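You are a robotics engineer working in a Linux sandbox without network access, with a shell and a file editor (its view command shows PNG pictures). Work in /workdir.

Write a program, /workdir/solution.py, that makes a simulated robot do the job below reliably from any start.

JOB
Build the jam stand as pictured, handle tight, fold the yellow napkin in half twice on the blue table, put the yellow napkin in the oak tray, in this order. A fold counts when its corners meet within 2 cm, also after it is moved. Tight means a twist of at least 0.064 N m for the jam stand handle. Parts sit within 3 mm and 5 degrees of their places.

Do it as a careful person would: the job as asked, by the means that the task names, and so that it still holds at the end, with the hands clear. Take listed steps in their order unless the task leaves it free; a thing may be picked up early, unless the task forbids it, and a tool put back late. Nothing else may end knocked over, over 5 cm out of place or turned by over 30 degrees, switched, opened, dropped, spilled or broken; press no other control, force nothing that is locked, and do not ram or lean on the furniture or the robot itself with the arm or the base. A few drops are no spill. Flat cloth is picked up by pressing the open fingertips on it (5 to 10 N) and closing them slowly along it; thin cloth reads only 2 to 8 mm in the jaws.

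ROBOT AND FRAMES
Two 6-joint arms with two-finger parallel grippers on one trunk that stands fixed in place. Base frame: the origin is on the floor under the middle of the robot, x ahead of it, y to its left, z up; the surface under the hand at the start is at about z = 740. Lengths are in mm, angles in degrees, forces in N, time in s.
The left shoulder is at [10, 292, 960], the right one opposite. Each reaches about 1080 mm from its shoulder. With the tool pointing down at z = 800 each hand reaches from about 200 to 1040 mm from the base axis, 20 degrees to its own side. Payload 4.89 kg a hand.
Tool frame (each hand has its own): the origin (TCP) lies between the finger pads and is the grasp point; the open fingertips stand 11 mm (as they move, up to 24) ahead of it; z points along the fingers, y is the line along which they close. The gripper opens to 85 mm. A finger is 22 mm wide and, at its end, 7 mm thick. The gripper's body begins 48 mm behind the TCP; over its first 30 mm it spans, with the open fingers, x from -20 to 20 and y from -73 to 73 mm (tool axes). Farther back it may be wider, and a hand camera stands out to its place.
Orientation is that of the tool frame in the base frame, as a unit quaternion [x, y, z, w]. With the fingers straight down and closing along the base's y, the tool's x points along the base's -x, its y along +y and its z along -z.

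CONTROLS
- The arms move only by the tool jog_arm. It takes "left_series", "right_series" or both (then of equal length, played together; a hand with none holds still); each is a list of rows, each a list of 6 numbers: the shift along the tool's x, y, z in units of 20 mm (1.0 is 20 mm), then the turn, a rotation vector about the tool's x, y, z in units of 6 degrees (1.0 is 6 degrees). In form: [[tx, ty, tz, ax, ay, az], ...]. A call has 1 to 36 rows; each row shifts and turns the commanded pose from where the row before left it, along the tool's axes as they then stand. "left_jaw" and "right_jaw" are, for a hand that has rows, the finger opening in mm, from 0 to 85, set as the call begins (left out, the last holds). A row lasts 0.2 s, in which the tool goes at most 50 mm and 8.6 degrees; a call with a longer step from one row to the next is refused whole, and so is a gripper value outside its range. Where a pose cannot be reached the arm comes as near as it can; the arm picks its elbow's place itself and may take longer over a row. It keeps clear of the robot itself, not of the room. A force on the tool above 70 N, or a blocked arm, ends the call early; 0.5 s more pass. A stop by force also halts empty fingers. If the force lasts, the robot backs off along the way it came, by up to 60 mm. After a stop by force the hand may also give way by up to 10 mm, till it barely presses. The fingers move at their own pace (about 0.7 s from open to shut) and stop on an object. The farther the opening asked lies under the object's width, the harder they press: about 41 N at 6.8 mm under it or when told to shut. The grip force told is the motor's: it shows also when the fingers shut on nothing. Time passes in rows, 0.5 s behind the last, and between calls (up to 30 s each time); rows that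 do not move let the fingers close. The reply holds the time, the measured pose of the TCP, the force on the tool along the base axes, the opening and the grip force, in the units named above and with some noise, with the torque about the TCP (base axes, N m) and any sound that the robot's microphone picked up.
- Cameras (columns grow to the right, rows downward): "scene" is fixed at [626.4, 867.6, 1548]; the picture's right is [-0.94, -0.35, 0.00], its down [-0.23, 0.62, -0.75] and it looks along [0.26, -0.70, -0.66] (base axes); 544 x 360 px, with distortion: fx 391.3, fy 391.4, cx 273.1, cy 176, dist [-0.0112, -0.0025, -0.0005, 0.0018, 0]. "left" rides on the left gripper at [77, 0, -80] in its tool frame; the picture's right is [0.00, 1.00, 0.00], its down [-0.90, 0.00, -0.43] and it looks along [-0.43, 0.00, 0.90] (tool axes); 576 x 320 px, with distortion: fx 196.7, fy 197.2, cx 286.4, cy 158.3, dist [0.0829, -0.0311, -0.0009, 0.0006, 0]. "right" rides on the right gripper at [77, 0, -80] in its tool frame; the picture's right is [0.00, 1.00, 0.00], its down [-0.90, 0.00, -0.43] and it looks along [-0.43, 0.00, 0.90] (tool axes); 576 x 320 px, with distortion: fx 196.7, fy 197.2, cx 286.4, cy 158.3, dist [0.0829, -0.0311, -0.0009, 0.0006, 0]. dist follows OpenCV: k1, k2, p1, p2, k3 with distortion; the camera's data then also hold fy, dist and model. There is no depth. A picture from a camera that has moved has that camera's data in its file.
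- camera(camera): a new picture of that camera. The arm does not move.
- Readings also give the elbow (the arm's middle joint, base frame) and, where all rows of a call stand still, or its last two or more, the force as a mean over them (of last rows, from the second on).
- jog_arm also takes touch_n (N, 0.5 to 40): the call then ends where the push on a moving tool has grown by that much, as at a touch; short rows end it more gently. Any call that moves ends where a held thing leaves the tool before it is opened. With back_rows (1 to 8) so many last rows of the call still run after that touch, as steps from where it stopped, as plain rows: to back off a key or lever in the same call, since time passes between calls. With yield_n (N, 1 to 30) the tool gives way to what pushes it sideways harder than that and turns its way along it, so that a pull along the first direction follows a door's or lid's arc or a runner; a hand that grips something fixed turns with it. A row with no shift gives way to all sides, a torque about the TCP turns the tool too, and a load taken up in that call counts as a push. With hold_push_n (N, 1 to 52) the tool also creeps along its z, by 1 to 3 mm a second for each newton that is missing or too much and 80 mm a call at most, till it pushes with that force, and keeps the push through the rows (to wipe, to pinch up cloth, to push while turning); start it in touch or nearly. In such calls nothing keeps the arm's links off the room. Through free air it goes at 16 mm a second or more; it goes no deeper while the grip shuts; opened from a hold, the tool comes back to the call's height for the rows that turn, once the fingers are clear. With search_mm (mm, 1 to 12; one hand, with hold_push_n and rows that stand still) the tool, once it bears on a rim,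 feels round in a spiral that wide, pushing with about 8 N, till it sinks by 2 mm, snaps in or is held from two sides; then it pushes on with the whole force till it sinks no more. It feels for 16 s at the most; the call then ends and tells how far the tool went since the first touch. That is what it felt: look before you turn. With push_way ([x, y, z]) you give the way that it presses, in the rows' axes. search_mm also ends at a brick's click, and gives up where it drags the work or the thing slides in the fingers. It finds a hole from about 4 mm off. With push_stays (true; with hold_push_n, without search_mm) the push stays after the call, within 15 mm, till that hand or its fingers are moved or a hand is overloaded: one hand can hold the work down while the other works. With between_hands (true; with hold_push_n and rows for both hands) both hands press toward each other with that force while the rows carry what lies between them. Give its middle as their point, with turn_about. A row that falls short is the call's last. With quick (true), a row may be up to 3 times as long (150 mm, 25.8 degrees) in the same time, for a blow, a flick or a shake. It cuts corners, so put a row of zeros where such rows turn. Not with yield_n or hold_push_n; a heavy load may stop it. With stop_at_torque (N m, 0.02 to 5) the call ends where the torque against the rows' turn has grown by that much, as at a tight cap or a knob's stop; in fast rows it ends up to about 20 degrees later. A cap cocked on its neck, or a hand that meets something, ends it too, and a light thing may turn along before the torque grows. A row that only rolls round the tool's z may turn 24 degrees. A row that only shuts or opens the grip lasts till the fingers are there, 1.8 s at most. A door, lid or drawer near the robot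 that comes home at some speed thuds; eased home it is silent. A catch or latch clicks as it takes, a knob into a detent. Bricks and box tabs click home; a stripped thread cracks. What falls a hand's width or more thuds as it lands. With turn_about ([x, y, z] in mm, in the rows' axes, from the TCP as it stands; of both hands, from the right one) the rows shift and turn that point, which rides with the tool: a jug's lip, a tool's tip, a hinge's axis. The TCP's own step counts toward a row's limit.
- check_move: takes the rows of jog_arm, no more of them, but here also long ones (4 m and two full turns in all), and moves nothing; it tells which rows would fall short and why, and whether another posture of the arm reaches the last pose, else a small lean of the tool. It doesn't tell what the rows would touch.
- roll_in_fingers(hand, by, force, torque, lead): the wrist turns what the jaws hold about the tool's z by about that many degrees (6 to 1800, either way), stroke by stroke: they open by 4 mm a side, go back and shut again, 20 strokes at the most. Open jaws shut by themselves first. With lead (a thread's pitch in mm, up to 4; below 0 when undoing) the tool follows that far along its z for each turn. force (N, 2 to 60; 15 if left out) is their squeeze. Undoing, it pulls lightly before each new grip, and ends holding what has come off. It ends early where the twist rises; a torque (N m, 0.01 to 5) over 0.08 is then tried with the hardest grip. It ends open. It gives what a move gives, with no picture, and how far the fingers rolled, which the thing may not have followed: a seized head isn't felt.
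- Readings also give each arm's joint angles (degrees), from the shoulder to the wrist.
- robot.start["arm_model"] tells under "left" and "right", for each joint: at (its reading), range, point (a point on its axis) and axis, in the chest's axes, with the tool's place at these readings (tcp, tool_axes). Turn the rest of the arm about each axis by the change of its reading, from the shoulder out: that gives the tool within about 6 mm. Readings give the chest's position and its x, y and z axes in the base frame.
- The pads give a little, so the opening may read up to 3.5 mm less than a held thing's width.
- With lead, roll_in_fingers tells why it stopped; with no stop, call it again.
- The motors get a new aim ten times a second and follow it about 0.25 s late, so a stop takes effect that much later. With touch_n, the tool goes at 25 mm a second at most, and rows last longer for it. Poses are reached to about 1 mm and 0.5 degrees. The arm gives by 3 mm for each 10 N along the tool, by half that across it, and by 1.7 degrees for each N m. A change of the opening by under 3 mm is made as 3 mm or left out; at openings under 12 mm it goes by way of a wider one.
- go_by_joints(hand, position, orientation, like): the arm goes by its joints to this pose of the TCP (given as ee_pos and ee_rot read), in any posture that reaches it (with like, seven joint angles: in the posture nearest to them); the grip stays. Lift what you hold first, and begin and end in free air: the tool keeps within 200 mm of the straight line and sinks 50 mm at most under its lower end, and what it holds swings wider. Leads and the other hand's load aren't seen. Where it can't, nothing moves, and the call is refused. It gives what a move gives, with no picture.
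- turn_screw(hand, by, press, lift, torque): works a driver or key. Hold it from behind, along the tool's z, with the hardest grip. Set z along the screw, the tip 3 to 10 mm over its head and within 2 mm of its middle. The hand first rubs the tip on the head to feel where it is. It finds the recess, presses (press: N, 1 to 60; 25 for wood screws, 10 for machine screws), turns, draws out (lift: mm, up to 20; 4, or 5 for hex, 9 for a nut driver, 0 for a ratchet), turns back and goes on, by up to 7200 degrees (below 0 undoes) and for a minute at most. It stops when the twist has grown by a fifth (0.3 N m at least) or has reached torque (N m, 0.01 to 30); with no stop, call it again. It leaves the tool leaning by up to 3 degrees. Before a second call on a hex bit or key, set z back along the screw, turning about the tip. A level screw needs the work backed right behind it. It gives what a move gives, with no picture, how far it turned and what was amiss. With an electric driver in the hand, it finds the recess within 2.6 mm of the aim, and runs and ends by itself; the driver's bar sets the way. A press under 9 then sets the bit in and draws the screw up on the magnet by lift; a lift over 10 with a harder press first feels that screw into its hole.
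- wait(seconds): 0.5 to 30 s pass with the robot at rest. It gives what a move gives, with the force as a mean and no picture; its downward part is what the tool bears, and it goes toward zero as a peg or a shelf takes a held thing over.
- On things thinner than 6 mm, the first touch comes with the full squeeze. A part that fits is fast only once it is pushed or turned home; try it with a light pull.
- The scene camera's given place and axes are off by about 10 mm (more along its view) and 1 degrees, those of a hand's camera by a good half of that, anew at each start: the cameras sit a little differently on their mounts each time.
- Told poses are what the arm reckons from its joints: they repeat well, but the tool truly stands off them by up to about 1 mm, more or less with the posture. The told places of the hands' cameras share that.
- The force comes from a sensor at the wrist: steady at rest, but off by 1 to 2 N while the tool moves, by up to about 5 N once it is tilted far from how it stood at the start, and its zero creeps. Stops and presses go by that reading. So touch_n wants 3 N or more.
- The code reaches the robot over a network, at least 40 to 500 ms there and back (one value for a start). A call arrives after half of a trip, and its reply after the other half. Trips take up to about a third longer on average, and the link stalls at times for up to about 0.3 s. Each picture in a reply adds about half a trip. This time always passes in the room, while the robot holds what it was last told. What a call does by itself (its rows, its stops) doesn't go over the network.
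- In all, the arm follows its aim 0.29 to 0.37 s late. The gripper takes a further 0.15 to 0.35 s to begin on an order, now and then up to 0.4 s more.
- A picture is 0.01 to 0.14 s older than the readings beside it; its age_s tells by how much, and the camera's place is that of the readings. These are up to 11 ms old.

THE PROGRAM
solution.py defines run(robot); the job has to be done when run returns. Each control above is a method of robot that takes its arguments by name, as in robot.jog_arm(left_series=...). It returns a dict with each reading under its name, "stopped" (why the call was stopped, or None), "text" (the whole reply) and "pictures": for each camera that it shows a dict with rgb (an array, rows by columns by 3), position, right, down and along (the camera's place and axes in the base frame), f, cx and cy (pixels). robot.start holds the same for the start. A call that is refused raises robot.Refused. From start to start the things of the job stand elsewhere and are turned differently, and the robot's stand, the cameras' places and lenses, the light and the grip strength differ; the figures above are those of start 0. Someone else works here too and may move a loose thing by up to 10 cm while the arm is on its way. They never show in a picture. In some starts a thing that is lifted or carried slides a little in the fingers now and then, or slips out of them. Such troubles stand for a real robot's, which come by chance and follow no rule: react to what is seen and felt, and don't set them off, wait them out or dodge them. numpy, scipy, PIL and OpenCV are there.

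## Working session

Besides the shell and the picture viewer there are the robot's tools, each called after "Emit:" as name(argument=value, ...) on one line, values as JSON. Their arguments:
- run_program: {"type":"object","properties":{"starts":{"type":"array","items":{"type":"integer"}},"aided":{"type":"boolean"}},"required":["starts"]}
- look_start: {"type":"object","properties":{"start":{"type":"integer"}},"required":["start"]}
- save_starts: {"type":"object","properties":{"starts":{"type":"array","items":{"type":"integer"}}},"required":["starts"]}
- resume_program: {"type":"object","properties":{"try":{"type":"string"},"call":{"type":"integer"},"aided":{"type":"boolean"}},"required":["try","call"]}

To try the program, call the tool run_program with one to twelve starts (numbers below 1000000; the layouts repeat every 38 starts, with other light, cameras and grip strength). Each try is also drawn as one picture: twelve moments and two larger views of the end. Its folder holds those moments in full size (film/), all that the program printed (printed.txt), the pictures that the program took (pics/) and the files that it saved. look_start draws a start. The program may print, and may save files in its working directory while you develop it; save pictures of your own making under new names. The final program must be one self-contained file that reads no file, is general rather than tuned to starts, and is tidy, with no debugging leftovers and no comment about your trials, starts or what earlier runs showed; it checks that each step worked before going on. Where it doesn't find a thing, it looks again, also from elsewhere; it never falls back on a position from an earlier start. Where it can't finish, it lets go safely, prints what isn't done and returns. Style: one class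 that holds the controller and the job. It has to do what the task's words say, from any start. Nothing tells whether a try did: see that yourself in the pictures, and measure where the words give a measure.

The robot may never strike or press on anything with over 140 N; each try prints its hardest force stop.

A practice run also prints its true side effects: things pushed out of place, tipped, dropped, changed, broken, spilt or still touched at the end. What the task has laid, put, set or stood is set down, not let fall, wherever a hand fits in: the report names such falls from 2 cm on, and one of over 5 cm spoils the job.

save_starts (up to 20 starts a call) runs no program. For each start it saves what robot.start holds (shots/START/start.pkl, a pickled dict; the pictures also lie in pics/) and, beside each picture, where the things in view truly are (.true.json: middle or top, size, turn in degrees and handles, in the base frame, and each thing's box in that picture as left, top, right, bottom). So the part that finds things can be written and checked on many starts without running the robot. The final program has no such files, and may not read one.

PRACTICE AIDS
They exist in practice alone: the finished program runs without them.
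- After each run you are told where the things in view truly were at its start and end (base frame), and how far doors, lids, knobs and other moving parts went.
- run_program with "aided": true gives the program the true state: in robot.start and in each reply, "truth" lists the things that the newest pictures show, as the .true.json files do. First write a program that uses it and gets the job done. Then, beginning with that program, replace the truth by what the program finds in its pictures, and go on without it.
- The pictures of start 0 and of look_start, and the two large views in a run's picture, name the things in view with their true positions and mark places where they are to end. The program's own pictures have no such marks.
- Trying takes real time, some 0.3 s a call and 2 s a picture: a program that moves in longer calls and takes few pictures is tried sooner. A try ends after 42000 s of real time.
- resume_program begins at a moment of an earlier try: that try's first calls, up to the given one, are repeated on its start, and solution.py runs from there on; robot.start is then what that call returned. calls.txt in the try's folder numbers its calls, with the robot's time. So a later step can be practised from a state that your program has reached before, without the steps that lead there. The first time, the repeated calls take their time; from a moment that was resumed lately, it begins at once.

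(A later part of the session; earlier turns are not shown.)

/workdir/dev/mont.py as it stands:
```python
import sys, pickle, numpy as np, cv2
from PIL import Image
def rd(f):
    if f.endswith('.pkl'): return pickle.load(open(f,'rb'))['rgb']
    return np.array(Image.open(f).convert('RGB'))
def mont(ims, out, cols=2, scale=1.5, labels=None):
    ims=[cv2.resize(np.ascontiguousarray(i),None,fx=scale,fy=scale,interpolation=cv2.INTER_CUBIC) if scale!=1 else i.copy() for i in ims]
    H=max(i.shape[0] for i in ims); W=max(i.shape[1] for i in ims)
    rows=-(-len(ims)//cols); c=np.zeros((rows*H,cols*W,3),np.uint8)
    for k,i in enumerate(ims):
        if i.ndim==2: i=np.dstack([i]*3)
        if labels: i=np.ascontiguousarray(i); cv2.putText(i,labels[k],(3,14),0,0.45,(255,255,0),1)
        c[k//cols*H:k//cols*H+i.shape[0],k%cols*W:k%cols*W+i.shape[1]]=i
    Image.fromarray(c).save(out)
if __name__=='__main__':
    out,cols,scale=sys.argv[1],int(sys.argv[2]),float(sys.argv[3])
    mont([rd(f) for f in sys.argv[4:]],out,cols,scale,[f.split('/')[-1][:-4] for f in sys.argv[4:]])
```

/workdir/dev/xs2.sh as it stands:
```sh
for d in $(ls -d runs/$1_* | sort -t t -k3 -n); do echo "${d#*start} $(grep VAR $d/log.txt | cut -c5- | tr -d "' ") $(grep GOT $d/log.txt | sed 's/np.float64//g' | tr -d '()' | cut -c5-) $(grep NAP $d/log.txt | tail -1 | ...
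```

Emit:
run_program(starts=[0,1,2,3,4,5,6,7,8,9,10,11], aided=true)

```text
start 0: the program ran to its end; ended at 35 s after 12 calls; force stops 0; side effects: tea napkin is still touched; picture: runs/022_start0/film.png
truly, at the start (base frame, mm): jam stand base middle [686.0, -294.0, 755.0], turned -94.0 degrees; marmalade pot middle [827.0, -198.0, 770.0], turned -97.0 degrees; jam pot lid middle [920.0, -272.0, 754.0], turned -82.0 degrees; raspberry jam pot middle [796.0, -308.0, 770.0], turned -99.0 degrees; jam pot lid middle [918.0, -349.0, 754.0], turned -91.0 degrees; jam spoon middle [822.0, -463.0, 804.0], turned -94.0 degrees; jam spoon middle [874.0, -467.0, 804.0], turned -94.0 degrees; jam stand handle middle [1033.0, -222.0, 751.0], turned -166.0 degrees; yellow napkin middle [835.0, 25.0, 741.0], its own corners [[637.0, 177.0, 741.0], [679.0, -172.0, 741.0], [1034.0, -129.0, 741.0], [991.0, 221.0, 741.0]], 99% lying open; blue table top [960.0, 20.0, 740.0], turned -90.0 degrees; napkin tray top [903.0, 428.0, 745.0], turned -87.0 degrees; spoon block middle [848.0, -465.0, 751.0], turned -94.0 degrees
truly, at the end (base frame, mm): jam stand base middle [686.0, -294.0, 755.0], turned -94.0 degrees; marmalade pot middle [827.0, -198.0, 770.0], turned -97.0 degrees; jam pot lid middle [920.0, -272.0, 754.0], turned -82.0 degrees; raspberry jam pot middle [796.0, -308.0, 770.0], turned -99.0 degrees; jam pot lid middle [918.0, -349.0, 754.0], turned -91.0 degrees; jam spoon middle [822.0, -463.0, 804.0], turned -94.0 degrees; jam spoon middle [874.0, -467.0, 804.0], turned -94.0 degrees; jam stand handle middle [1033.0, -222.0, 751.0], turned -166.0 degrees; yellow napkin middle [672.0, 24.0, 740.0], its own corners [[588.0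, 202.0, 714.0], [582.0, -154.0, 720.0], [607.0, -157.0, 741.0], [605.0, 201.0, 741.0]], 50% lying open; blue table top [960.0, 20.0, 740.0], turned -90.0 degrees; napkin tray top [903.0, 428.0, 745.0], turned -87.0 degrees; spoon block middle [848.0, -465.0, 751.0], turned -94.0 degrees

start 1: the program ran to its end; ended at 31 s after 12 calls; force stops 0; side effects: tea napkin is still touched; picture: runs/022_start1/film.png
truly, at the start (base frame, mm): jam stand base middle [704.0, -285.0, 755.0], turned -93.0 degrees; marmalade pot middle [822.0, -205.0, 770.0], turned -96.0 degrees; jam pot lid middle [928.0, -221.0, 754.0], turned -99.0 degrees; raspberry jam pot middle [800.0, -281.0, 770.0], turned -88.0 degrees; jam pot lid middle [888.0, -361.0, 754.0], turned -81.0 degrees; jam spoon middle [851.0, -464.0, 804.0], turned -98.0 degrees; jam spoon middle [903.0, -471.0, 804.0], turned -98.0 degrees; jam stand handle middle [1040.0, -272.0, 751.0], turned -144.0 degrees; yellow napkin middle [835.0, 25.0, 741.0], its own corners [[637.0, 177.0, 741.0], [679.0, -172.0, 741.0], [1034.0, -129.0, 741.0], [991.0, 221.0, 741.0]], 99% lying open; blue table top [960.0, 20.0, 740.0], turned -90.0 degrees; napkin tray top [812.0, 425.0, 745.0], turned -91.0 degrees
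truly, at the end (base frame, mm): jam stand base middle [704.0, -285.0, 755.0], turned -93.0 degrees; marmalade pot middle [822.0, -205.0, 770.0], turned -96.0 degrees; jam pot lid middle [928.0, -221.0, 754.0], turned -99.0 degrees; raspberry jam pot middle [800.0, -281.0, 770.0], turned -88.0 degrees; jam pot lid middle [888.0, -361.0, 754.0], turned -81.0 degrees; jam spoon middle [851.0, -464.0, 804.0], turned -98.0 degrees; jam spoon middle [903.0, -471.0, 804.0], turned -98.0 degrees; jam stand handle middle [1040.0, -272.0, 751.0], turned -144.0 degrees; yellow napkin middle [670.0, 23.0, 741.0], its own corners [[591.0, 212.0, 739.0], [580.0, -145.0, 719.0], [603.0, -164.0, 741.0], [587.0, 194.0, 739.0]], 51% lying open; blue table top [960.0, 20.0, 740.0], turned -90.0 degrees; napkin tray top [812.0, 425.0, 745.0], turned -91.0 degrees; spoon block middle [877.0, -468.0, 751.0], turned -98.0 degrees; oak tray middle [812.0, 425.0, 757.0], turned -91.0 degrees; leaflet middle [1154.0, 121.0, 873.0], turned -89.0 degrees

start 2: the program ran to its end; ended at 30 s after 12 calls; force stops 0; side effects: tea napkin is still touched; picture: runs/022_start2/film.png
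truly, at the start (base frame, mm): jam stand base middle [679.0, -274.0, 755.0], turned -85.0 degrees; marmalade pot middle [789.0, -224.0, 770.0], turned -117.0 degrees; jam pot lid middle [887.0, -236.0, 754.0], turned -77.0 degrees; raspberry jam pot middle [793.0, -317.0, 770.0], turned -100.0 degrees; jam pot lid middle [891.0, -385.0, 754.0], turned -96.0 degrees; jam spoon middle [757.0, -424.0, 804.0], turned -90.0 degrees; jam spoon middle [809.0, -424.0, 804.0], turned -90.0 degrees; jam stand handle middle [1080.0, -227.0, 751.0], turned -142.0 degrees; yellow napkin middle [835.0, 25.0, 741.0], its own corners [[637.0, 177.0, 741.0], [679.0, -172.0, 741.0], [1034.0, -129.0, 741.0], [991.0, 221.0, 741.0]], 99% lying open; blue table top [960.0, 20.0, 740.0], turned -90.0 degrees; napkin tray top [921.0, 396.0, 745.0], turned -102.0 degrees; oak tray middle [921.0, 396.0, 757.0], turned -102.0 degrees; spoon block middle [783.0, -424.0, 751.0], turned -90.0 degrees
truly, at the end (base frame, mm): jam stand base middle [679.0, -274.0, 755.0], turned -85.0 degrees; marmalade pot middle [789.0, -224.0, 770.0], turned -117.0 degrees; jam pot lid middle [887.0, -236.0, 754.0], turned -77.0 degrees; raspberry jam pot middle [793.0, -317.0, 770.0], turned -100.0 degrees; jam pot lid middle [891.0, -385.0, 754.0], turned -96.0 degrees; jam spoon middle [757.0, -424.0, 804.0], turned -90.0 degrees; jam spoon middle [809.0, -424.0, 804.0], turned -90.0 degrees; jam stand handle middle [1080.0, -227.0, 751.0], turned -142.0 degrees; yellow napkin middle [671.0, 24.0, 741.0], its own corners [[588.0, 204.0, 740.0], [589.0, -155.0, 742.0], [590.0, -158.0, 740.0], [587.0, 201.0, 739.0]], 50% lying open; blue table top [960.0, 20.0, 740.0], turned -90.0 degrees; napkin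 tray top [921.0, 396.0, 745.0], turned -102.0 degrees; spoon block middle [783.0, -424.0, 751.0], turned -90.0 degrees; oak tray middle [921.0, 396.0, 757.0], turned -102.0 degrees

start 3: the program ran to its end; ended at 33 s after 12 calls; force stops 0; side effects: tea napkin is still touched; picture: runs/022_start3/film.png
truly, at the start (base frame, mm): jam stand base middle [684.0, -273.0, 755.0], turned -89.0 degrees; marmalade pot middle [793.0, -251.0, 770.0], turned -86.0 degrees; jam pot lid middle [913.0, -189.0, 754.0], turned -73.0 degrees; raspberry jam pot middle [804.0, -328.0, 770.0], turned -84.0 degrees; jam pot lid middle [835.0, -411.0, 754.0], turned -102.0 degrees; jam spoon middle [703.0, -433.0, 804.0], turned -91.0 degrees; jam spoon middle [755.0, -433.0, 804.0], turned -91.0 degrees; jam stand handle middle [1019.0, -276.0, 751.0], turned 164.0 degrees; yellow napkin middle [835.0, 25.0, 741.0], its own corners [[637.0, 177.0, 741.0], [679.0, -172.0, 741.0], [1034.0, -129.0, 741.0], [991.0, 221.0, 741.0]], 99% lying open; blue table top [960.0, 20.0, 740.0], turned -90.0 degrees; napkin tray top [939.0, 374.0, 745.0], turned -91.0 degrees; spoon block middle [729.0, -433.0, 751.0], turned -91.0 degrees; oak tray middle [939.0, 374.0, 757.0], turned -91.0 degrees
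truly, at the end (base frame, mm): jam stand base middle [684.0, -273.0, 755.0], turned -89.0 degrees; marmalade pot middle [793.0, -251.0, 770.0], turned -86.0 degrees; jam pot lid middle [913.0, -189.0, 754.0], turned -73.0 degrees; raspberry jam pot middle [804.0, -328.0, 770.0], turned -84.0 degrees; jam pot lid middle [835.0, -411.0, 754.0], turned -102.0 degrees; jam spoon middle [703.0, -433.0, 804.0], turned -91.0 degrees; jam spoon middle [755.0, -433.0, 804.0], turned -91.0 degrees; jam stand handle middle [1019.0, -276.0, 751.0], turned 164.0 degrees; yellow napkin middle [670.0, 22.0, 741.0], its own corners [[589.0, 208.0, 739.0], [576.0, -149.0, 730.0], [601.0, -163.0, 741.0], [587.0, 196.0, 739.0]], 51% lying open; blue table top [960.0, 20.0, 740.0], turned -90.0 degrees; napkin tray top [939.0, 374.0, 745.0], turned -91.0 degrees; spoon block middle [729.0, -433.0, 751.0], turned -91.0 degrees; oak tray middle [939.0, 374.0, 757.0], turned -91.0 degrees

start 4: the program ran to its end; ended at 32 s after 12 calls; force stops 0; side effects: tea napkin is still touched; picture: runs/022_start4/film.png
truly, at the start (base frame, mm): jam stand base middle [682.0, -297.0, 755.0], turned -92.0 degrees; marmalade pot middle [806.0, -239.0, 770.0], turned -96.0 degrees; jam pot lid middle [882.0, -289.0, 754.0], turned -87.0 degrees; raspberry jam pot middle [808.0, -329.0, 770.0], turned -89.0 degrees; jam pot lid middle [963.0, -352.0, 754.0], turned -106.0 degrees; jam spoon middle [852.0, -455.0, 804.0], turned -90.0 degrees; jam spoon middle [904.0, -455.0, 804.0], turned -90.0 degrees; jam stand handle middle [955.0, -234.0, 751.0], turned -169.0 degrees; yellow napkin middle [835.0, 25.0, 741.0], its own corners [[637.0, 177.0, 741.0],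 [679.0, -172.0, 741.0], [1034.0, -129.0, 741.0], [991.0, 221.0, 741.0]], 99% lying open; blue table top [960.0, 20.0, 740.0], turned -90.0 degrees; napkin tray top [763.0, 411.0, 745.0], turned -86.0 degrees; spoon block middle [878.0, -455.0, 751.0], turned -90.0 degrees; oak tray middle [763.0, 411.0, 757.0], turned -86.0 degrees
truly, at the end (base frame, mm): jam stand base middle [682.0, -297.0, 755.0], turned -92.0 degrees; marmalade pot middle [806.0, -239.0, 770.0], turned -96.0 degrees; raspberry jam pot middle [808.0, -329.0, 770.0], turned -89.0 degrees; jam spoon middle [852.0, -455.0, 804.0], turned -90.0 degrees; jam spoon middle [904.0, -455.0, 804.0], turned -90.0 degrees; jam stand handle middle [955.0, -234.0, 751.0], turned -169.0 degrees; yellow napkin middle [671.0, 24.0, 741.0], its own corners [[590.0, 205.0, 741.0], [588.0, -153.0, 741.0], [589.0, -157.0, 739.0], [589.0, 202.0, 740.0]], 50% lying open; blue table top [960.0, 20.0, 740.0], turned -90.0 degrees; napkin tray top [763.0, 411.0, 745.0], turned -86.0 degrees; spoon block middle [878.0, -455.0, 751.0], turned -90.0 degrees; oak tray middle [763.0, 411.0, 757.0], turned -86.0 degrees; leaflet middle [1151.0, 104.0, 873.0], turned -90.0 degrees

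start 5: the program ran to its end; ended at 35 s after 12 calls; force stops 0; side effects: tea napkin is still touched; picture: runs/022_start5/film.png
truly, at the start (base frame, mm): jam stand base middle [687.0, -299.0, 755.0], turned -86.0 degrees; marmalade pot middle [802.0, -210.0, 770.0], turned -85.0 degrees; jam pot lid middle [884.0, -252.0, 754.0], turned -100.0 degrees; raspberry jam pot middle [806.0, -311.0, 770.0], turned -87.0 degrees; jam pot lid middle [926.0, -402.0, 754.0], turned -114.0 degrees; jam spoon middle [739.0, -436.0, 804.0], turned -93.0 degrees; jam spoon middle [790.0, -438.0, 804.0], turned -93.0 degrees; jam stand handle middle [1002.0, -214.0, 751.0], turned -139.0 degrees; yellow napkin middle [835.0, 25.0, 741.0], its own corners [[637.0, 177.0, 741.0], [679.0, -172.0, 741.0], [1034.0, -129.0, 741.0], [991.0, 221.0, 741.0]], 99% lying open; blue table top [960.0, 20.0, 740.0], turned -90.0 degrees; napkin tray top [890.0, 406.0, 745.0], turned -66.0 degrees; spoon block middle [765.0, -437.0, 751.0], turned -93.0 degrees
truly, at the end (base frame, mm): jam stand base middle [687.0, -299.0, 755.0], turned -86.0 degrees; marmalade pot middle [802.0, -210.0, 770.0], turned -85.0 degrees; jam pot lid middle [884.0, -252.0, 754.0], turned -100.0 degrees; raspberry jam pot middle [806.0, -311.0, 770.0], turned -87.0 degrees; jam pot lid middle [926.0, -402.0, 754.0], turned -114.0 degrees; jam spoon middle [739.0, -436.0, 804.0], turned -93.0 degrees; jam spoon middle [790.0, -438.0, 804.0], turned -93.0 degrees; jam stand handle middle [1002.0, -214.0, 751.0], turned -139.0 degrees; yellow napkin middle [670.0, 26.0, 741.0], its own corners [[589.0, 207.0, 741.0], [586.0, -152.0, 741.0], [587.0, -154.0, 733.0], [588.0, 204.0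, 740.0]], 50% lying open; blue table top [960.0, 20.0, 740.0], turned -90.0 degrees; napkin tray top [890.0, 406.0, 745.0], turned -66.0 degrees; spoon block middle [765.0, -437.0, 751.0], turned -93.0 degrees; oak tray middle [890.0, 406.0, 757.0], turned -66.0 degrees

start 6: the program ran to its end; ended at 32 s after 12 calls; force stops 0; side effects: tea napkin is still touched; picture: runs/022_start6/film.png
truly, at the start (base frame, mm): jam stand base middle [672.0, -300.0, 755.0], turned -87.0 degrees; marmalade pot middle [865.0, -198.0, 770.0], turned -96.0 degrees; jam pot lid middle [889.0, -283.0, 754.0], turned -86.0 degrees; raspberry jam pot middle [804.0, -333.0, 770.0], turned -88.0 degrees; jam pot lid middle [920.0, -392.0, 754.0], turned -95.0 degrees; jam spoon middle [791.0, -435.0, 804.0], turned -95.0 degrees; jam spoon middle [843.0, -440.0, 804.0], turned -95.0 degrees; jam stand handle middle [978.0, -275.0, 751.0], turned -163.0 degrees; yellow napkin middle [835.0, 25.0, 741.0], its own corners [[637.0, 177.0, 741.0], [679.0, -172.0, 741.0], [1034.0, -129.0, 741.0], [991.0, 221.0, 741.0]], 99% lying open; blue table top [960.0, 20.0, 740.0], turned -90.0 degrees; napkin tray top [904.0, 417.0, 745.0], turned -74.0 degrees; spoon block middle [817.0, -438.0, 751.0], turned -95.0 degrees
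truly, at the end (base frame, mm): jam stand base middle [672.0, -300.0, 755.0], turned -87.0 degrees; marmalade pot middle [865.0, -198.0, 770.0], turned -96.0 degrees; jam pot lid middle [889.0, -283.0, 754.0], turned -86.0 degrees; raspberry jam pot middle [804.0, -333.0, 770.0], turned -88.0 degrees; jam pot lid middle [920.0, -392.0, 754.0], turned -95.0 degrees; jam spoon middle [791.0, -435.0, 804.0], turned -95.0 degrees; jam spoon middle [843.0, -440.0, 804.0], turned -95.0 degrees; jam stand handle middle [978.0, -275.0, 751.0], turned -163.0 degrees; yellow napkin middle [671.0, 22.0, 741.0], its own corners [[587.0, 202.0, 739.0], [592.0, -157.0, 742.0], [592.0, -161.0, 741.0], [586.0, 198.0, 738.0]], 50% lying open; blue table top [960.0, 20.0, 740.0], turned -90.0 degrees; napkin tray top [904.0, 417.0, 745.0], turned -74.0 degrees; spoon block middle [817.0, -438.0, 751.0], turned -95.0 degrees; oak tray middle [904.0, 417.0, 757.0], turned -74.0 degrees

start 7: the program ran to its end; ended at 29 s after 12 calls; force stops 0; side effects: tea napkin is still touched; picture: runs/022_start7/film.png
truly, at the start (base frame, mm): jam stand base middle [695.0, -276.0, 755.0], turned -92.0 degrees; marmalade pot middle [866.0, -183.0, 770.0], turned -91.0 degrees; jam pot lid middle [887.0, -259.0, 754.0], turned -92.0 degrees; raspberry jam pot middle [802.0, -283.0, 770.0], turned -86.0 degrees; jam pot lid middle [903.0, -359.0, 754.0], turned -64.0 degrees; jam spoon middle [720.0, -414.0, 804.0], turned -99.0 degrees; jam spoon middle [771.0, -422.0, 804.0], turned -99.0 degrees; jam stand handle middle [1006.0, -234.0, 751.0], turned 177.0 degrees; yellow napkin middle [835.0, 25.0, 741.0], its own corners [[637.0, 177.0, 741.0], [679.0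, -172.0, 741.0], [1034.0, -129.0, 741.0], [991.0, 221.0, 741.0]], 99% lying open; blue table top [960.0, 20.0, 740.0], turned -90.0 degrees; napkin tray top [881.0, 395.0, 745.0], turned -89.0 degrees; spoon block middle [745.0, -418.0, 751.0], turned -99.0 degrees
truly, at the end (base frame, mm): jam stand base middle [695.0, -276.0, 755.0], turned -92.0 degrees; marmalade pot middle [866.0, -183.0, 770.0], turned -91.0 degrees; jam pot lid middle [887.0, -259.0, 754.0], turned -92.0 degrees; raspberry jam pot middle [802.0, -283.0, 770.0], turned -86.0 degrees; jam pot lid middle [903.0, -359.0, 754.0], turned -64.0 degrees; jam spoon middle [720.0, -414.0, 804.0], turned -99.0 degrees; jam spoon middle [771.0, -422.0, 804.0], turned -99.0 degrees; jam stand handle middle [1006.0, -234.0, 751.0], turned 177.0 degrees; yellow napkin middle [671.0, 24.0, 741.0], its own corners [[589.0, 205.0, 741.0], [587.0, -153.0, 741.0], [587.0, -155.0, 736.0], [589.0, 203.0, 740.0]], 50% lying open; blue table top [960.0, 20.0, 740.0], turned -90.0 degrees; napkin tray top [881.0, 395.0, 745.0], turned -89.0 degrees; spoon block middle [745.0, -418.0, 751.0], turned -99.0 degrees; oak tray middle [881.0, 395.0, 757.0], turned -89.0 degrees

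start 8: the program ran to its end; ended at 32 s after 12 calls; force stops 0; side effects: tea napkin is still touched; picture: runs/022_start8/film.png
truly, at the start (base frame, mm): jam stand base middle [673.0, -339.0, 755.0], turned -94.0 degrees; marmalade pot middle [803.0, -200.0, 770.0], turned -80.0 degrees; jam pot lid middle [854.0, -296.0, 754.0], turned -84.0 degrees; raspberry jam pot middle [774.0, -337.0, 770.0], turned -84.0 degrees; jam pot lid middle [942.0, -409.0, 754.0], turned -97.0 degrees; jam spoon middle [779.0, -446.0, 804.0], turned -89.0 degrees; jam spoon middle [831.0, -445.0, 804.0], turned -89.0 degrees; jam stand handle middle [963.0, -209.0, 751.0], turned 178.0 degrees; yellow napkin middle [835.0, 25.0, 741.0], its own corners [[637.0, 177.0, 741.0], [679.0, -172.0, 741.0], [1034.0, -129.0, 741.0], [991.0, 221.0, 741.0]], 99% lying open; blue table top [960.0, 20.0, 740.0], turned -90.0 degrees; napkin tray top [955.0, 385.0, 745.0], turned -91.0 degrees; spoon block middle [805.0, -446.0, 751.0], turned -89.0 degrees
truly, at the end (base frame, mm): jam stand base middle [673.0, -339.0, 755.0], turned -94.0 degrees; marmalade pot middle [803.0, -200.0, 770.0], turned -80.0 degrees; jam pot lid middle [854.0, -296.0, 754.0], turned -84.0 degrees; raspberry jam pot middle [774.0, -337.0, 770.0], turned -84.0 degrees; jam spoon middle [779.0, -446.0, 804.0], turned -89.0 degrees; jam spoon middle [831.0, -445.0, 804.0], turned -89.0 degrees; jam stand handle middle [963.0, -209.0, 751.0], turned 178.0 degrees; yellow napkin middle [671.0, 24.0, 741.0], its own corners [[589.0, 205.0, 741.0], [587.0, -153.0, 741.0], [588.0, -156.0, 739.0], [588.0, 202.0, 740.0]], 50% lying open; blue table top [960.0, 20.0, 740.0], turned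 -90.0 degrees; napkin tray top [955.0, 385.0, 745.0], turned -91.0 degrees; spoon block middle [805.0, -446.0, 751.0], turned -89.0 degrees; oak tray middle [955.0, 385.0, 757.0], turned -91.0 degrees

start 9: the program ran to its end; ended at 36 s after 12 calls; force stops 0; side effects: tea napkin is still touched; picture: runs/022_start9/film.png
truly, at the start (base frame, mm): jam stand base middle [688.0, -317.0, 755.0], turned -90.0 degrees; marmalade pot middle [800.0, -236.0, 770.0], turned -76.0 degrees; jam pot lid middle [909.0, -254.0, 754.0], turned -107.0 degrees; raspberry jam pot middle [785.0, -315.0, 770.0], turned -88.0 degrees; jam pot lid middle [960.0, -398.0, 754.0], turned -76.0 degrees; jam spoon middle [840.0, -456.0, 804.0], turned -66.0 degrees; jam spoon middle [887.0, -434.0, 804.0], turned -66.0 degrees; jam stand handle middle [999.0, -230.0, 751.0], turned 164.0 degrees; yellow napkin middle [835.0, 25.0, 741.0], its own corners [[637.0, 177.0, 741.0], [679.0, -172.0, 741.0], [1034.0, -129.0, 741.0], [991.0, 221.0, 741.0]], 99% lying open; blue table top [960.0, 20.0, 740.0], turned -90.0 degrees; napkin tray top [879.0, 431.0, 745.0], turned -68.0 degrees; oak tray middle [879.0, 431.0, 757.0], turned -68.0 degrees
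truly, at the end (base frame, mm): jam stand base middle [688.0, -317.0, 755.0], turned -90.0 degrees; marmalade pot middle [800.0, -236.0, 770.0], turned -76.0 degrees; jam pot lid middle [909.0, -254.0, 754.0], turned -107.0 degrees; raspberry jam pot middle [785.0, -315.0, 770.0], turned -88.0 degrees; jam pot lid middle [960.0, -398.0, 754.0], turned -76.0 degrees; jam spoon middle [840.0, -456.0, 804.0], turned -66.0 degrees; jam spoon middle [887.0, -434.0, 804.0], turned -66.0 degrees; jam stand handle middle [999.0, -230.0, 751.0], turned 164.0 degrees; yellow napkin middle [670.0, 24.0, 741.0], its own corners [[587.0, 204.0, 740.0], [588.0, -154.0, 742.0], [587.0, -157.0, 737.0], [587.0, 201.0, 739.0]], 50% lying open; blue table top [960.0, 20.0, 740.0], turned -90.0 degrees; napkin tray top [879.0, 431.0, 745.0], turned -68.0 degrees; spoon block middle [863.0, -445.0, 751.0], turned -66.0 degrees; leaflet middle [1164.0, 27.0, 873.0], turned -94.0 degrees; oak tray middle [879.0, 431.0, 757.0], turned -68.0 degrees

start 10: the program ran to its end; ended at 35 s after 12 calls; force stops 0; side effects: tea napkin is still touched; picture: runs/022_start10/film.png
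truly, at the start (base frame, mm): jam stand base middle [682.0, -292.0, 755.0], turned -88.0 degrees; marmalade pot middle [782.0, -214.0, 770.0], turned -79.0 degrees; jam pot lid middle [950.0, -184.0, 754.0], turned -116.0 degrees; raspberry jam pot middle [799.0, -340.0, 770.0], turned -79.0 degrees; jam pot lid middle [893.0, -285.0, 754.0], turned -55.0 degrees; jam spoon middle [725.0, -443.0, 804.0], turned -94.0 degrees; jam spoon middle [777.0, -446.0, 804.0], turned -94.0 degrees; jam stand handle middle [980.0, -304.0, 751.0], turned 172.0 degrees; yellow napkin middle [835.0, 25.0, 741.0], its own corners [[637.0, 177.0, 741.0], [679.0, -172.0, 741.0], [1034.0, -129.0, 741.0], [991.0, 221.0, 741.0]], 99% lying open; blue table top [960.0, 20.0, 740.0], turned -90.0 degrees; napkin tray top [856.0, 398.0, 745.0], turned -106.0 degrees; spoon block middle [751.0, -445.0, 751.0], turned -94.0 degrees
truly, at the end (base frame, mm): jam stand base middle [682.0, -292.0, 755.0], turned -88.0 degrees; marmalade pot middle [782.0, -214.0, 770.0], turned -79.0 degrees; jam pot lid middle [950.0, -184.0, 754.0], turned -116.0 degrees; raspberry jam pot middle [799.0, -340.0, 770.0], turned -79.0 degrees; jam spoon middle [725.0, -443.0, 804.0], turned -94.0 degrees; jam spoon middle [777.0, -446.0, 804.0], turned -94.0 degrees; jam stand handle middle [980.0, -304.0, 751.0], turned 172.0 degrees; yellow napkin middle [667.0, 26.0, 741.0], its own corners [[597.0, 211.0, 740.0], [587.0, -146.0, 743.0], [589.0, -163.0, 737.0], [580.0, 194.0, 714.0]], 50% lying open; blue table top [960.0, 20.0, 740.0], turned -90.0 degrees; napkin tray top [856.0, 398.0, 745.0], turned -106.0 degrees; spoon block middle [751.0, -445.0, 751.0], turned -94.0 degrees; oak tray middle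 [856.0, 398.0, 757.0], turned -106.0 degrees

start 11: the program ran to its end; ended at 34 s after 12 calls; force stops 0; side effects: tea napkin is still touched; picture: runs/022_start11/film.png
truly, at the start (base frame, mm): jam stand base middle [690.0, -272.0, 755.0], turned -93.0 degrees; marmalade pot middle [802.0, -249.0, 770.0], turned -91.0 degrees; jam pot lid middle [879.0, -261.0, 754.0], turned -98.0 degrees; raspberry jam pot middle [794.0, -324.0, 770.0], turned -94.0 degrees; jam pot lid middle [919.0, -349.0, 754.0], turned -99.0 degrees; jam spoon middle [717.0, -423.0, 804.0], turned -80.0 degrees; jam spoon middle [768.0, -414.0, 804.0], turned -80.0 degrees; jam stand handle middle [952.0, -220.0, 751.0], turned -175.0 degrees; yellow napkin middle [835.0, 25.0, 741.0], its own corners [[637.0, 177.0, 741.0], [679.0, -172.0, 741.0], [1034.0, -129.0, 741.0], [991.0, 221.0, 741.0]], 99% lying open; blue table top [960.0, 20.0, 740.0], turned -90.0 degrees; napkin tray top [847.0, 379.0, 745.0], turned -83.0 degrees; spoon block middle [743.0, -419.0, 751.0], turned -80.0 degrees; oak tray middle [847.0, 379.0, 757.0], turned -83.0 degrees
truly, at the end (base frame, mm): jam stand base middle [690.0, -272.0, 755.0], turned -93.0 degrees; marmalade pot middle [802.0, -249.0, 770.0], turned -91.0 degrees; jam pot lid middle [879.0, -261.0, 754.0], turned -98.0 degrees; raspberry jam pot middle [794.0, -324.0, 770.0], turned -94.0 degrees; jam pot lid middle [919.0, -349.0, 754.0], turned -99.0 degrees; jam spoon middle [717.0, -423.0, 804.0], turned -80.0 degrees; jam spoon middle [768.0, -414.0, 804.0], turned -80.0 degrees; jam stand handle middle [952.0, -220.0, 751.0], turned -175.0 degrees; yellow napkin middle [670.0, 22.0, 741.0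], its own corners [[603.0, 209.0, 741.0], [587.0, -148.0, 741.0], [593.0, -167.0, 740.0], [582.0, 191.0, 716.0]], 51% lying open; blue table top [960.0, 20.0, 740.0], turned -90.0 degrees; napkin tray top [847.0, 379.0, 745.0], turned -83.0 degrees; spoon block middle [743.0, -419.0, 751.0], turned -80.0 degrees; oak tray middle [847.0, 379.0, 757.0], turned -83.0 degrees
```

```bash
cd /workdir; bash dev/xs2.sh 022
```

```text
0 {dl:8,dr:8} [9.5, 15.6, 4.5, 9.1, 15.2, 2.1]  AD 32 BC 33 [[588, 202, 714], [582, -154, 720], [607, -157, 741], [605, 201, 741]] 761.0
1 {dl:6,dr:6} [6.2, 15.3, 2.0, 7.2, 14.6, 2.0]  AD 18 BC 37 [[591, 212, 739], [580, -145, 719], [603, -164, 741], [587, 194, 739]] 759.0
2 {dl:5,dr:5} [5.5, 15.4, 2.0, 4.6, 15.4, 2.0]  AD 3 BC 4 [[588, 204, 740], [589, -155, 742], [590, -158, 740], [587, 201, 739]] 762.0
3 {dl:4,dr:4} [5.0, 15.9, 1.9, 5.7, 14.0, 7.9]  AD 12 BC 31 [[589, 208, 739], [576, -149, 730], [601, -163, 741], [587, 196, 739]] 758.0
4 {dl:3,dr:3} [3.1, 15.3, 2.0, 2.2, 15.0, 2.0]  AD 3 BC 5 [[590, 205, 741], [588, -153, 741], [589, -157, 739], [589, 202, 740]] 762.0
5 {dl:2,dr:2} [3.0, 16.8, 2.0, 3.2, 15.8, 2.0]  AD 3 BC 8 [[589, 207, 741], [586, -152, 741], [587, -154, 733], [588, 204, 740]] 761.0
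6 {dl:1,dr:1} [1.7, 14.4, 2.0, 1.1, 14.1, 2.0]  AD 4 BC 4 [[587, 202, 739], [592, -157, 742], [592, -161, 741], [586, 198, 738]] 760.0
7 {dl:0,dr:0} [0.4, 15.6, 2.0, 0.2, 14.2, 2.0]  AD 2 BC 5 [[589, 205, 741], [587, -153, 741], [587, -155, 736], [589, 203, 740]] 761.0
8 {dl:-2,dr:-2} [-1.5, 16.8, 2.0, -1.3, 15.0, 2.0]  AD 3 BC 4 [[589, 205, 741], [587, -153, 741], [588, -156, 739], [588, 202, 740]] 759.0
9 {dl:-4,dr:-4} [-4.0, 14.5, 5.3, -2.8, 13.8, 1.9]  AD 3 BC 6 [[587, 204, 740], [588, -154, 742], [587, -157, 737], [587, 201, 739]] 761.0
10 {dl:-6,dr:-6} [-5.6, 15.6, 7.2, -5.1, 14.9, 2.1]  AD 35 BC 18 [[597, 211, 740], [587, -146, 743], [589, -163, 737], [580, 194, 714]] 760.0
11 {dl:-8,dr:-8} [-8.1, 15.1, 5.5, -6.3, 15.8, 6.1]  AD 37 BC 20 [[603, 209, 741], [587, -148, 741], [593, -167, 740], [582, 191, 716]] 762.0
```

```bash
cd /workdir; for s in 57 62 53; do grep -A32 "LOOK left look_at_napkin<fold_once" runs/021_start$s/log.txt | grep -vE "FIT|park" | cut -c1-150; grep NAP runs/021_start$s/log.txt | tail -2; done; python dev/mont.py view/a.png 3 1.1 $(for s in 57 62 53; do ls runs/021_start$s/p*look_at_napkin-fold_again.pkl;  ls runs/021_start$s/p*find_tray* | tail -1; ls runs/021_start$s/p*look_at_napkin-lay*; done)
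```

```text
183 LOOK left look_at_napkin<fold_once
   NAP spread 360 AD 2 BC 4 [[588, 204, 740], [589, -154, 742], [588, -156, 739], [588, 202, 740]] 762.0
   CLOTH (array([683.8,  23.8, 742. ]), 0.0, array([162.1, 351.5]), np.True_)
184 L 475.2 fold_again [559.9, 56.0, 829.5] F [0.4, 2.3, -1.1] w 62.1 0.1  
185 L 478.6 take_at_edge<fold_again [594.9, -139.9, 760.1] F [-4.9, 2.2, -6.2] w 62.7 4.0  
186 L 480.7 take_at_edge<fold_again [578.5, -139.4, 750.6] F [-4.1, 0.9, -5.8] w 1.9 36.2  
187 L 481.7 take_at_edge<fold_again [578.5, -139.4, 750.6] F [-4.15, 0.85, -5.65] w 1.9 36.2  
188 L 489.3 fold_again [578.2, 184.9, 763.8] F [0.1, 1.8, 0.9] w 1.9 35.8  
188 R 489.3 fold_again [738.2, 178.2, 772.9] F [-1.2, 0.9, 0.9] w 1.9 35.4  
189 L 491.1 fold_again [578.2, 184.8, 763.9] F [0.03, 1.85, -0.46] w 14.1 0.1  
190 L 493.8 fold_again [528.0, 185.7, 823.6] F [0.4, 2.0, -1.4] w 14.1 0.1  
191 R 495.6 fold_again [738.3, 178.2, 772.7] F [-1.22, 0.85, 0.48] w 22.1 0.0  
192 R 498.7 fold_again [698.1, 117.8, 872.8] F [-1.5, 0.9, -0.4] w 22.1 0.0  
193 R 502.1 look_at_napkin<fold_again [733.8, 92.0, 953.7] F [0.8, 0.6, -0.7] w 85.1 0.0  
194 LOOK right look_at_napkin<fold_again
   NAP spread 12 AD 2 BC 4 [[582, 197, 739], [590, 203, 742], [586, 204, 743], [582, 195, 738]] 761.0
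   CLOTH (array([684.1, 120.7, 742. ]), 3.6, array([167.3, 171.6]), np.True_)
195 R 504.8 find_tray<lay_in_tray [815.0, 83.5, 1092.0] F [-4.7, 0.2, 0.4] w 85.1 0.0  
196 LOOK right find_tray<lay_in_tray
   NAP spread 12 AD 2 BC 4 [[582, 197, 739], [590, 203, 742], [586, 204, 743], [582, 195, 738]] 761.0
   TRAY [798.1 396.4 740.  -23.9] off [-1.9 -3.6] yaw 0.1 z None tilt None
197 L 506.6 lay_in_tray [530.2, 185.8, 820.3] F [0.0, 2.4, -0.9] w 49.9 0.1  
198 L 508.8 take_at_edge<lay_in_tray [594.4, 186.2, 759.7] F [-3.4, 2.3, -4.9] w 62.7 2.9  
199 L 510.9 take_at_edge<lay_in_tray [579.3, 186.5, 754.1] F [-3.6, 0.3, 1.4] w 3.2 35.8  
200 L 511.9 take_at_edge<lay_in_tray [579.3, 186.5, 754.1] F [-3.5, 0.29, 1.35] w 3.2 35.8  
201 L 514.8 lay_in_tray [561.3, 255.1, 826.6] F [0.6, -0.2, -0.4] w 3.2 36.0  
202 R 516.0 find_tray<lay_in_tray [816.5, 83.1, 1091.7] F [-4.9, 0.4, 0.8] w 85.1 0.1  
203 LOOK right find_tray<lay_in_tray
   NAP spread 22 AD 2 BC 11 [[568, 263, 824], [582, 275, 817], [575, 272, 825], [567, 261, 824]] 825.0
   TRAY [797.9 396.5 740.  -23.8] off [-2.1 -3.5] yaw 0.2 z None tilt None
204 L 523.0 lay_in_tray [883.8, 433.0, 780.6] F [-1.2, -0.6, 5.6] w 2.9 35.5  
205 L 524.2 lay_in_tray [885.2, 430.7, 780.7] F [-0.1, 0.2, 0.5] w 14.1 0.0  
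206 L 525.5 lay_in_tray [885.0, 430.4, 781.2] F [-0.03, 0.4, 0.43] w 14.1 0.2  
   NAP spread 27 AD 2 BC 9 [[913, 458, 748], [922, 433, 746], [918, 441, 747], [914, 458, 746]] 763.0
   NAP spread 27 AD 2 BC 9 [[913, 458, 748], [922, 433, 746], [918, 441, 747], [914, 458, 746]] 763.0
156 LOOK left look_at_napkin<fold_once
   NAP spread 361 AD 3 BC 8 [[587, 206, 739], [585, -152, 740], [587, -155, 733], [587, 203, 738]] 761.0
   CLOTH (array([680.8,  25.8, 742. ]), 0.0, array([159.1, 351.5]), np.True_)
157 L 460.3 fold_again [559.8, 57.8, 829.6] F [1.5, 0.9, 3.4] w 62.1 0.0  
158 L 463.9 take_at_edge<fold_again [593.9, -137.6, 762.4] F [1.6, 0.9, 3.7] w 62.1 0.1  
159 L 466.1 take_at_edge<fold_again [578.1, -137.2, 750.7] F [1.6, 0.9, 3.6] w 2.0 42.6  
160 L 467.4 take_at_edge<fold_again [578.0, -137.3, 750.8] F [1.61, 0.89, 3.52] w 2.0 42.7  
161 L 475.2 fold_again [578.3, 187.5, 762.8] F [1.7, 0.8, 4.1] w 2.0 42.6  
161 R 475.2 fold_again [735.0, 178.0, 772.9] F [0.5, -1.3, 2.0] w 2.0 42.8  
162 L 477.2 fold_again [578.3, 187.4, 762.7] F [1.77, 1.01, 3.87] w 13.9 0.0  
163 L 480.1 fold_again [527.7, 187.5, 822.6] F [1.5, 1.1, 3.4] w 13.9 0.0  
164 R 482.1 fold_again [735.0, 177.9, 772.9] F [0.48, -1.02, 1.58] w 22.0 0.0  
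165 R 485.3 fold_again [694.6, 117.8, 872.7] F [-0.2, -0.9, 0.6] w 22.0 0.1  
166 R 489.0 look_at_napkin<fold_again [731.6, 93.6, 954.1] F [0.2, 1.0, 1.0] w 84.7 0.1  
167 LOOK right look_at_napkin<fold_again
   NAP spread 5 AD 3 BC 4 [[584, 203, 737], [584, 201, 739], [582, 204, 739], [584, 200, 736]] 765.0
   CLOTH (array([682.9, 116.5, 742. ]), 1.4, array([164. , 175.5]), np.True_)
168 R 492.2 find_tray<lay_in_tray [815.8, 83.9, 1092.1] F [-0.3, -1.5, 0.5] w 84.7 0.1  
169 LOOK right find_tray<lay_in_tray
   NAP spread 5 AD 3 BC 4 [[584, 203, 737], [584, 201, 739], [582, 204, 739], [584, 200, 736]] 765.0
   TRAY [901.  360.  740.    3.6] off [-1. -4.] yaw 0.6 z None tilt None
170 L 494.6 lay_in_tray [530.4, 186.6, 820.3] F [1.4, 1.0, 3.8] w 49.9 0.0  
171 L 497.1 take_at_edge<lay_in_tray [593.7, 187.0, 761.1] F [1.5, 0.9, 3.7] w 62.1 0.0  
172 L 499.4 take_at_edge<lay_in_tray [577.6, 187.3, 752.1] F [2.6, 1.4, 6.5] w 2.9 42.9  
173 L 500.6 take_at_edge<lay_in_tray [577.6, 187.3, 752.1] F [2.82, 1.44, 6.47] w 2.9 43.1  
174 L 503.6 lay_in_tray [559.4, 255.1, 827.0] F [-0.2, -0.4, 1.1] w 2.9 43.0  
175 R 505.1 find_tray<lay_in_tray [816.2, 83.1, 1091.4] F [-0.2, -1.3, 1.3] w 84.7 0.0  
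176 LOOK right find_tray<lay_in_tray
   NAP spread 5 AD 2 BC 5 [[571, 266, 822], [570, 265, 822], [570, 268, 826], [569, 265, 823]] 827.0
   TRAY [901.1 359.8 740.    3.7] off [-0.9 -4.2] yaw 0.7 z None tilt None
177 L 513.7 lay_in_tray [959.9, 432.8, 783.0] F [0.0, -0.7, 1.4] w 2.9 42.8  
178 L 515.8 lay_in_tray [960.4, 429.1, 777.8] F [-0.1, -0.1, 1.4] w 13.9 0.1  
179 L 517.3 lay_in_tray [960.4, 429.1, 777.8] F [0.06, -0.08, 1.0] w 13.9 0.1  
   NAP spread 6 AD 2 BC 2 [[979, 463, 747], [976, 462, 749], [977, 461, 750], [980, 464, 746]] 765.0
   NAP spread 6 AD 2 BC 2 [[979, 463, 747], [976, 462, 749], [977, 461, 750], [980, 464, 746]] 765.0
160 LOOK left look_at_napkin<fold_once
   NAP spread 366 AD 11 BC 12 [[596, 210, 741], [584, -148, 741], [587, -156, 733], [587, 203, 740]] 761.0
   CLOTH (array([681. ,  24.9, 742. ]), 0.0, array([160.6, 356.1]), np.True_)
161 L 462.0 fold_again [560.2, 53.2, 830.0] F [1.1, -2.5, 0.6] w 62.3 0.1  
162 L 465.7 take_at_edge<fold_again [594.2, -140.9, 761.5] F [0.7, -3.2, 0.5] w 62.3 0.5  
163 L 468.1 take_at_edge<fold_again [577.7, -140.5, 751.4] F [2.5, -2.7, 1.2] w 2.1 30.9  
164 L 469.4 take_at_edge<fold_again [577.7, -140.5, 751.5] F [2.69, -2.92, 1.36] w 2.1 31.0  
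165 L 477.3 fold_again [577.4, 189.9, 761.7] F [1.2, -2.7, 1.1] w 2.1 30.7  
165 R 477.3 fold_again [735.3, 176.3, 774.0] F [-0.4, 0.0, 0.5] w 2.1 22.0  
166 L 479.5 fold_again [577.4, 189.9, 761.7] F [1.17, -2.67, 1.19] w 14.0 0.1  
167 L 482.4 fold_again [527.0, 190.2, 821.6] F [1.2, -2.7, 1.4] w 14.0 0.0  
168 R 484.7 fold_again [735.2, 176.2, 774.0] F [-0.29, 0.18, 0.06] w 22.0 0.0  
169 R 488.0 fold_again [695.6, 116.5, 874.3] F [-0.3, 0.2, 0.1] w 22.0 0.1  
170 R 491.8 look_at_napkin<fold_again [731.4, 96.9, 954.0] F [0.2, 0.5, -0.7] w 84.7 0.1  
171 LOOK right look_at_napkin<fold_again
   NAP spread 15 AD 13 BC 6 [[592, 209, 741], [582, 198, 742], [582, 204, 742], [583, 200, 739]] 760.0
   CLOTH (array([681.8, 119.4, 742. ]), 0.0, array([162.1, 178.8]), np.True_)
172 R 495.2 find_tray<lay_in_tray [815.9, 83.6, 1091.9] F [-0.9, -0.9, -0.7] w 84.7 0.1  
173 LOOK right find_tray<lay_in_tray
   NAP spread 15 AD 13 BC 6 [[592, 209, 741], [582, 198, 742], [582, 204, 742], [583, 200, 739]] 760.0
   TRAY [898.2 375.3 740.   -4.9] off [-1.8  1.3] yaw 0.1 z None tilt None
174 L 498.4 lay_in_tray [529.6, 192.0, 819.7] F [0.8, -3.5, 0.8] w 50.0 0.1  
175 L 500.9 take_at_edge<lay_in_tray [593.8, 191.2, 761.5] F [0.5, -2.4, 1.4] w 61.9 0.0  
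176 L 503.2 take_at_edge<lay_in_tray [577.6, 191.3, 752.5] F [2.6, -3.1, 4.1] w 3.1 30.8  
177 L 504.5 take_at_edge<lay_in_tray [577.6, 191.3, 752.5] F [2.3, -2.94, 4.04] w 3.1 30.5  
178 L 507.7 lay_in_tray [558.4, 260.2, 826.6] F [0.4, -2.0, 0.0] w 3.1 30.8  
179 R 509.2 find_tray<lay_in_tray [816.6, 83.9, 1092.0] F [-1.0, -1.1, -0.5] w 84.7 0.1  
180 LOOK right find_tray<lay_in_tray
   NAP spread 15 AD 12 BC 5 [[576, 270, 816], [565, 264, 824], [567, 269, 825], [566, 267, 822]] 825.0
   TRAY [897.9 375.6 740.   -4.8] off [-2.1  1.6] yaw 0.2 z None tilt None
181 L 518.2 lay_in_tray [967.0, 434.6, 778.8] F [-1.5, -2.2, 6.8] w 3.1 30.7  
182 L 520.4 lay_in_tray [966.0, 435.8, 778.2] F [0.5, -0.6, 0.0] w 14.0 0.0  
183 L 521.9 lay_in_tray [966.0, 435.8, 778.2] F [0.49, -0.87, 0.13] w 14.0 0.0  
   NAP spread 15 AD 12 BC 5 [[576, 270, 816], [565, 264, 824], [567, 269, 825], [566, 267, 822]] 825.0
   NAP spread 17 AD 17 BC 1 [[990, 450, 746], [985, 459, 748], [985, 460, 749], [986, 466, 747]] 764.0
```

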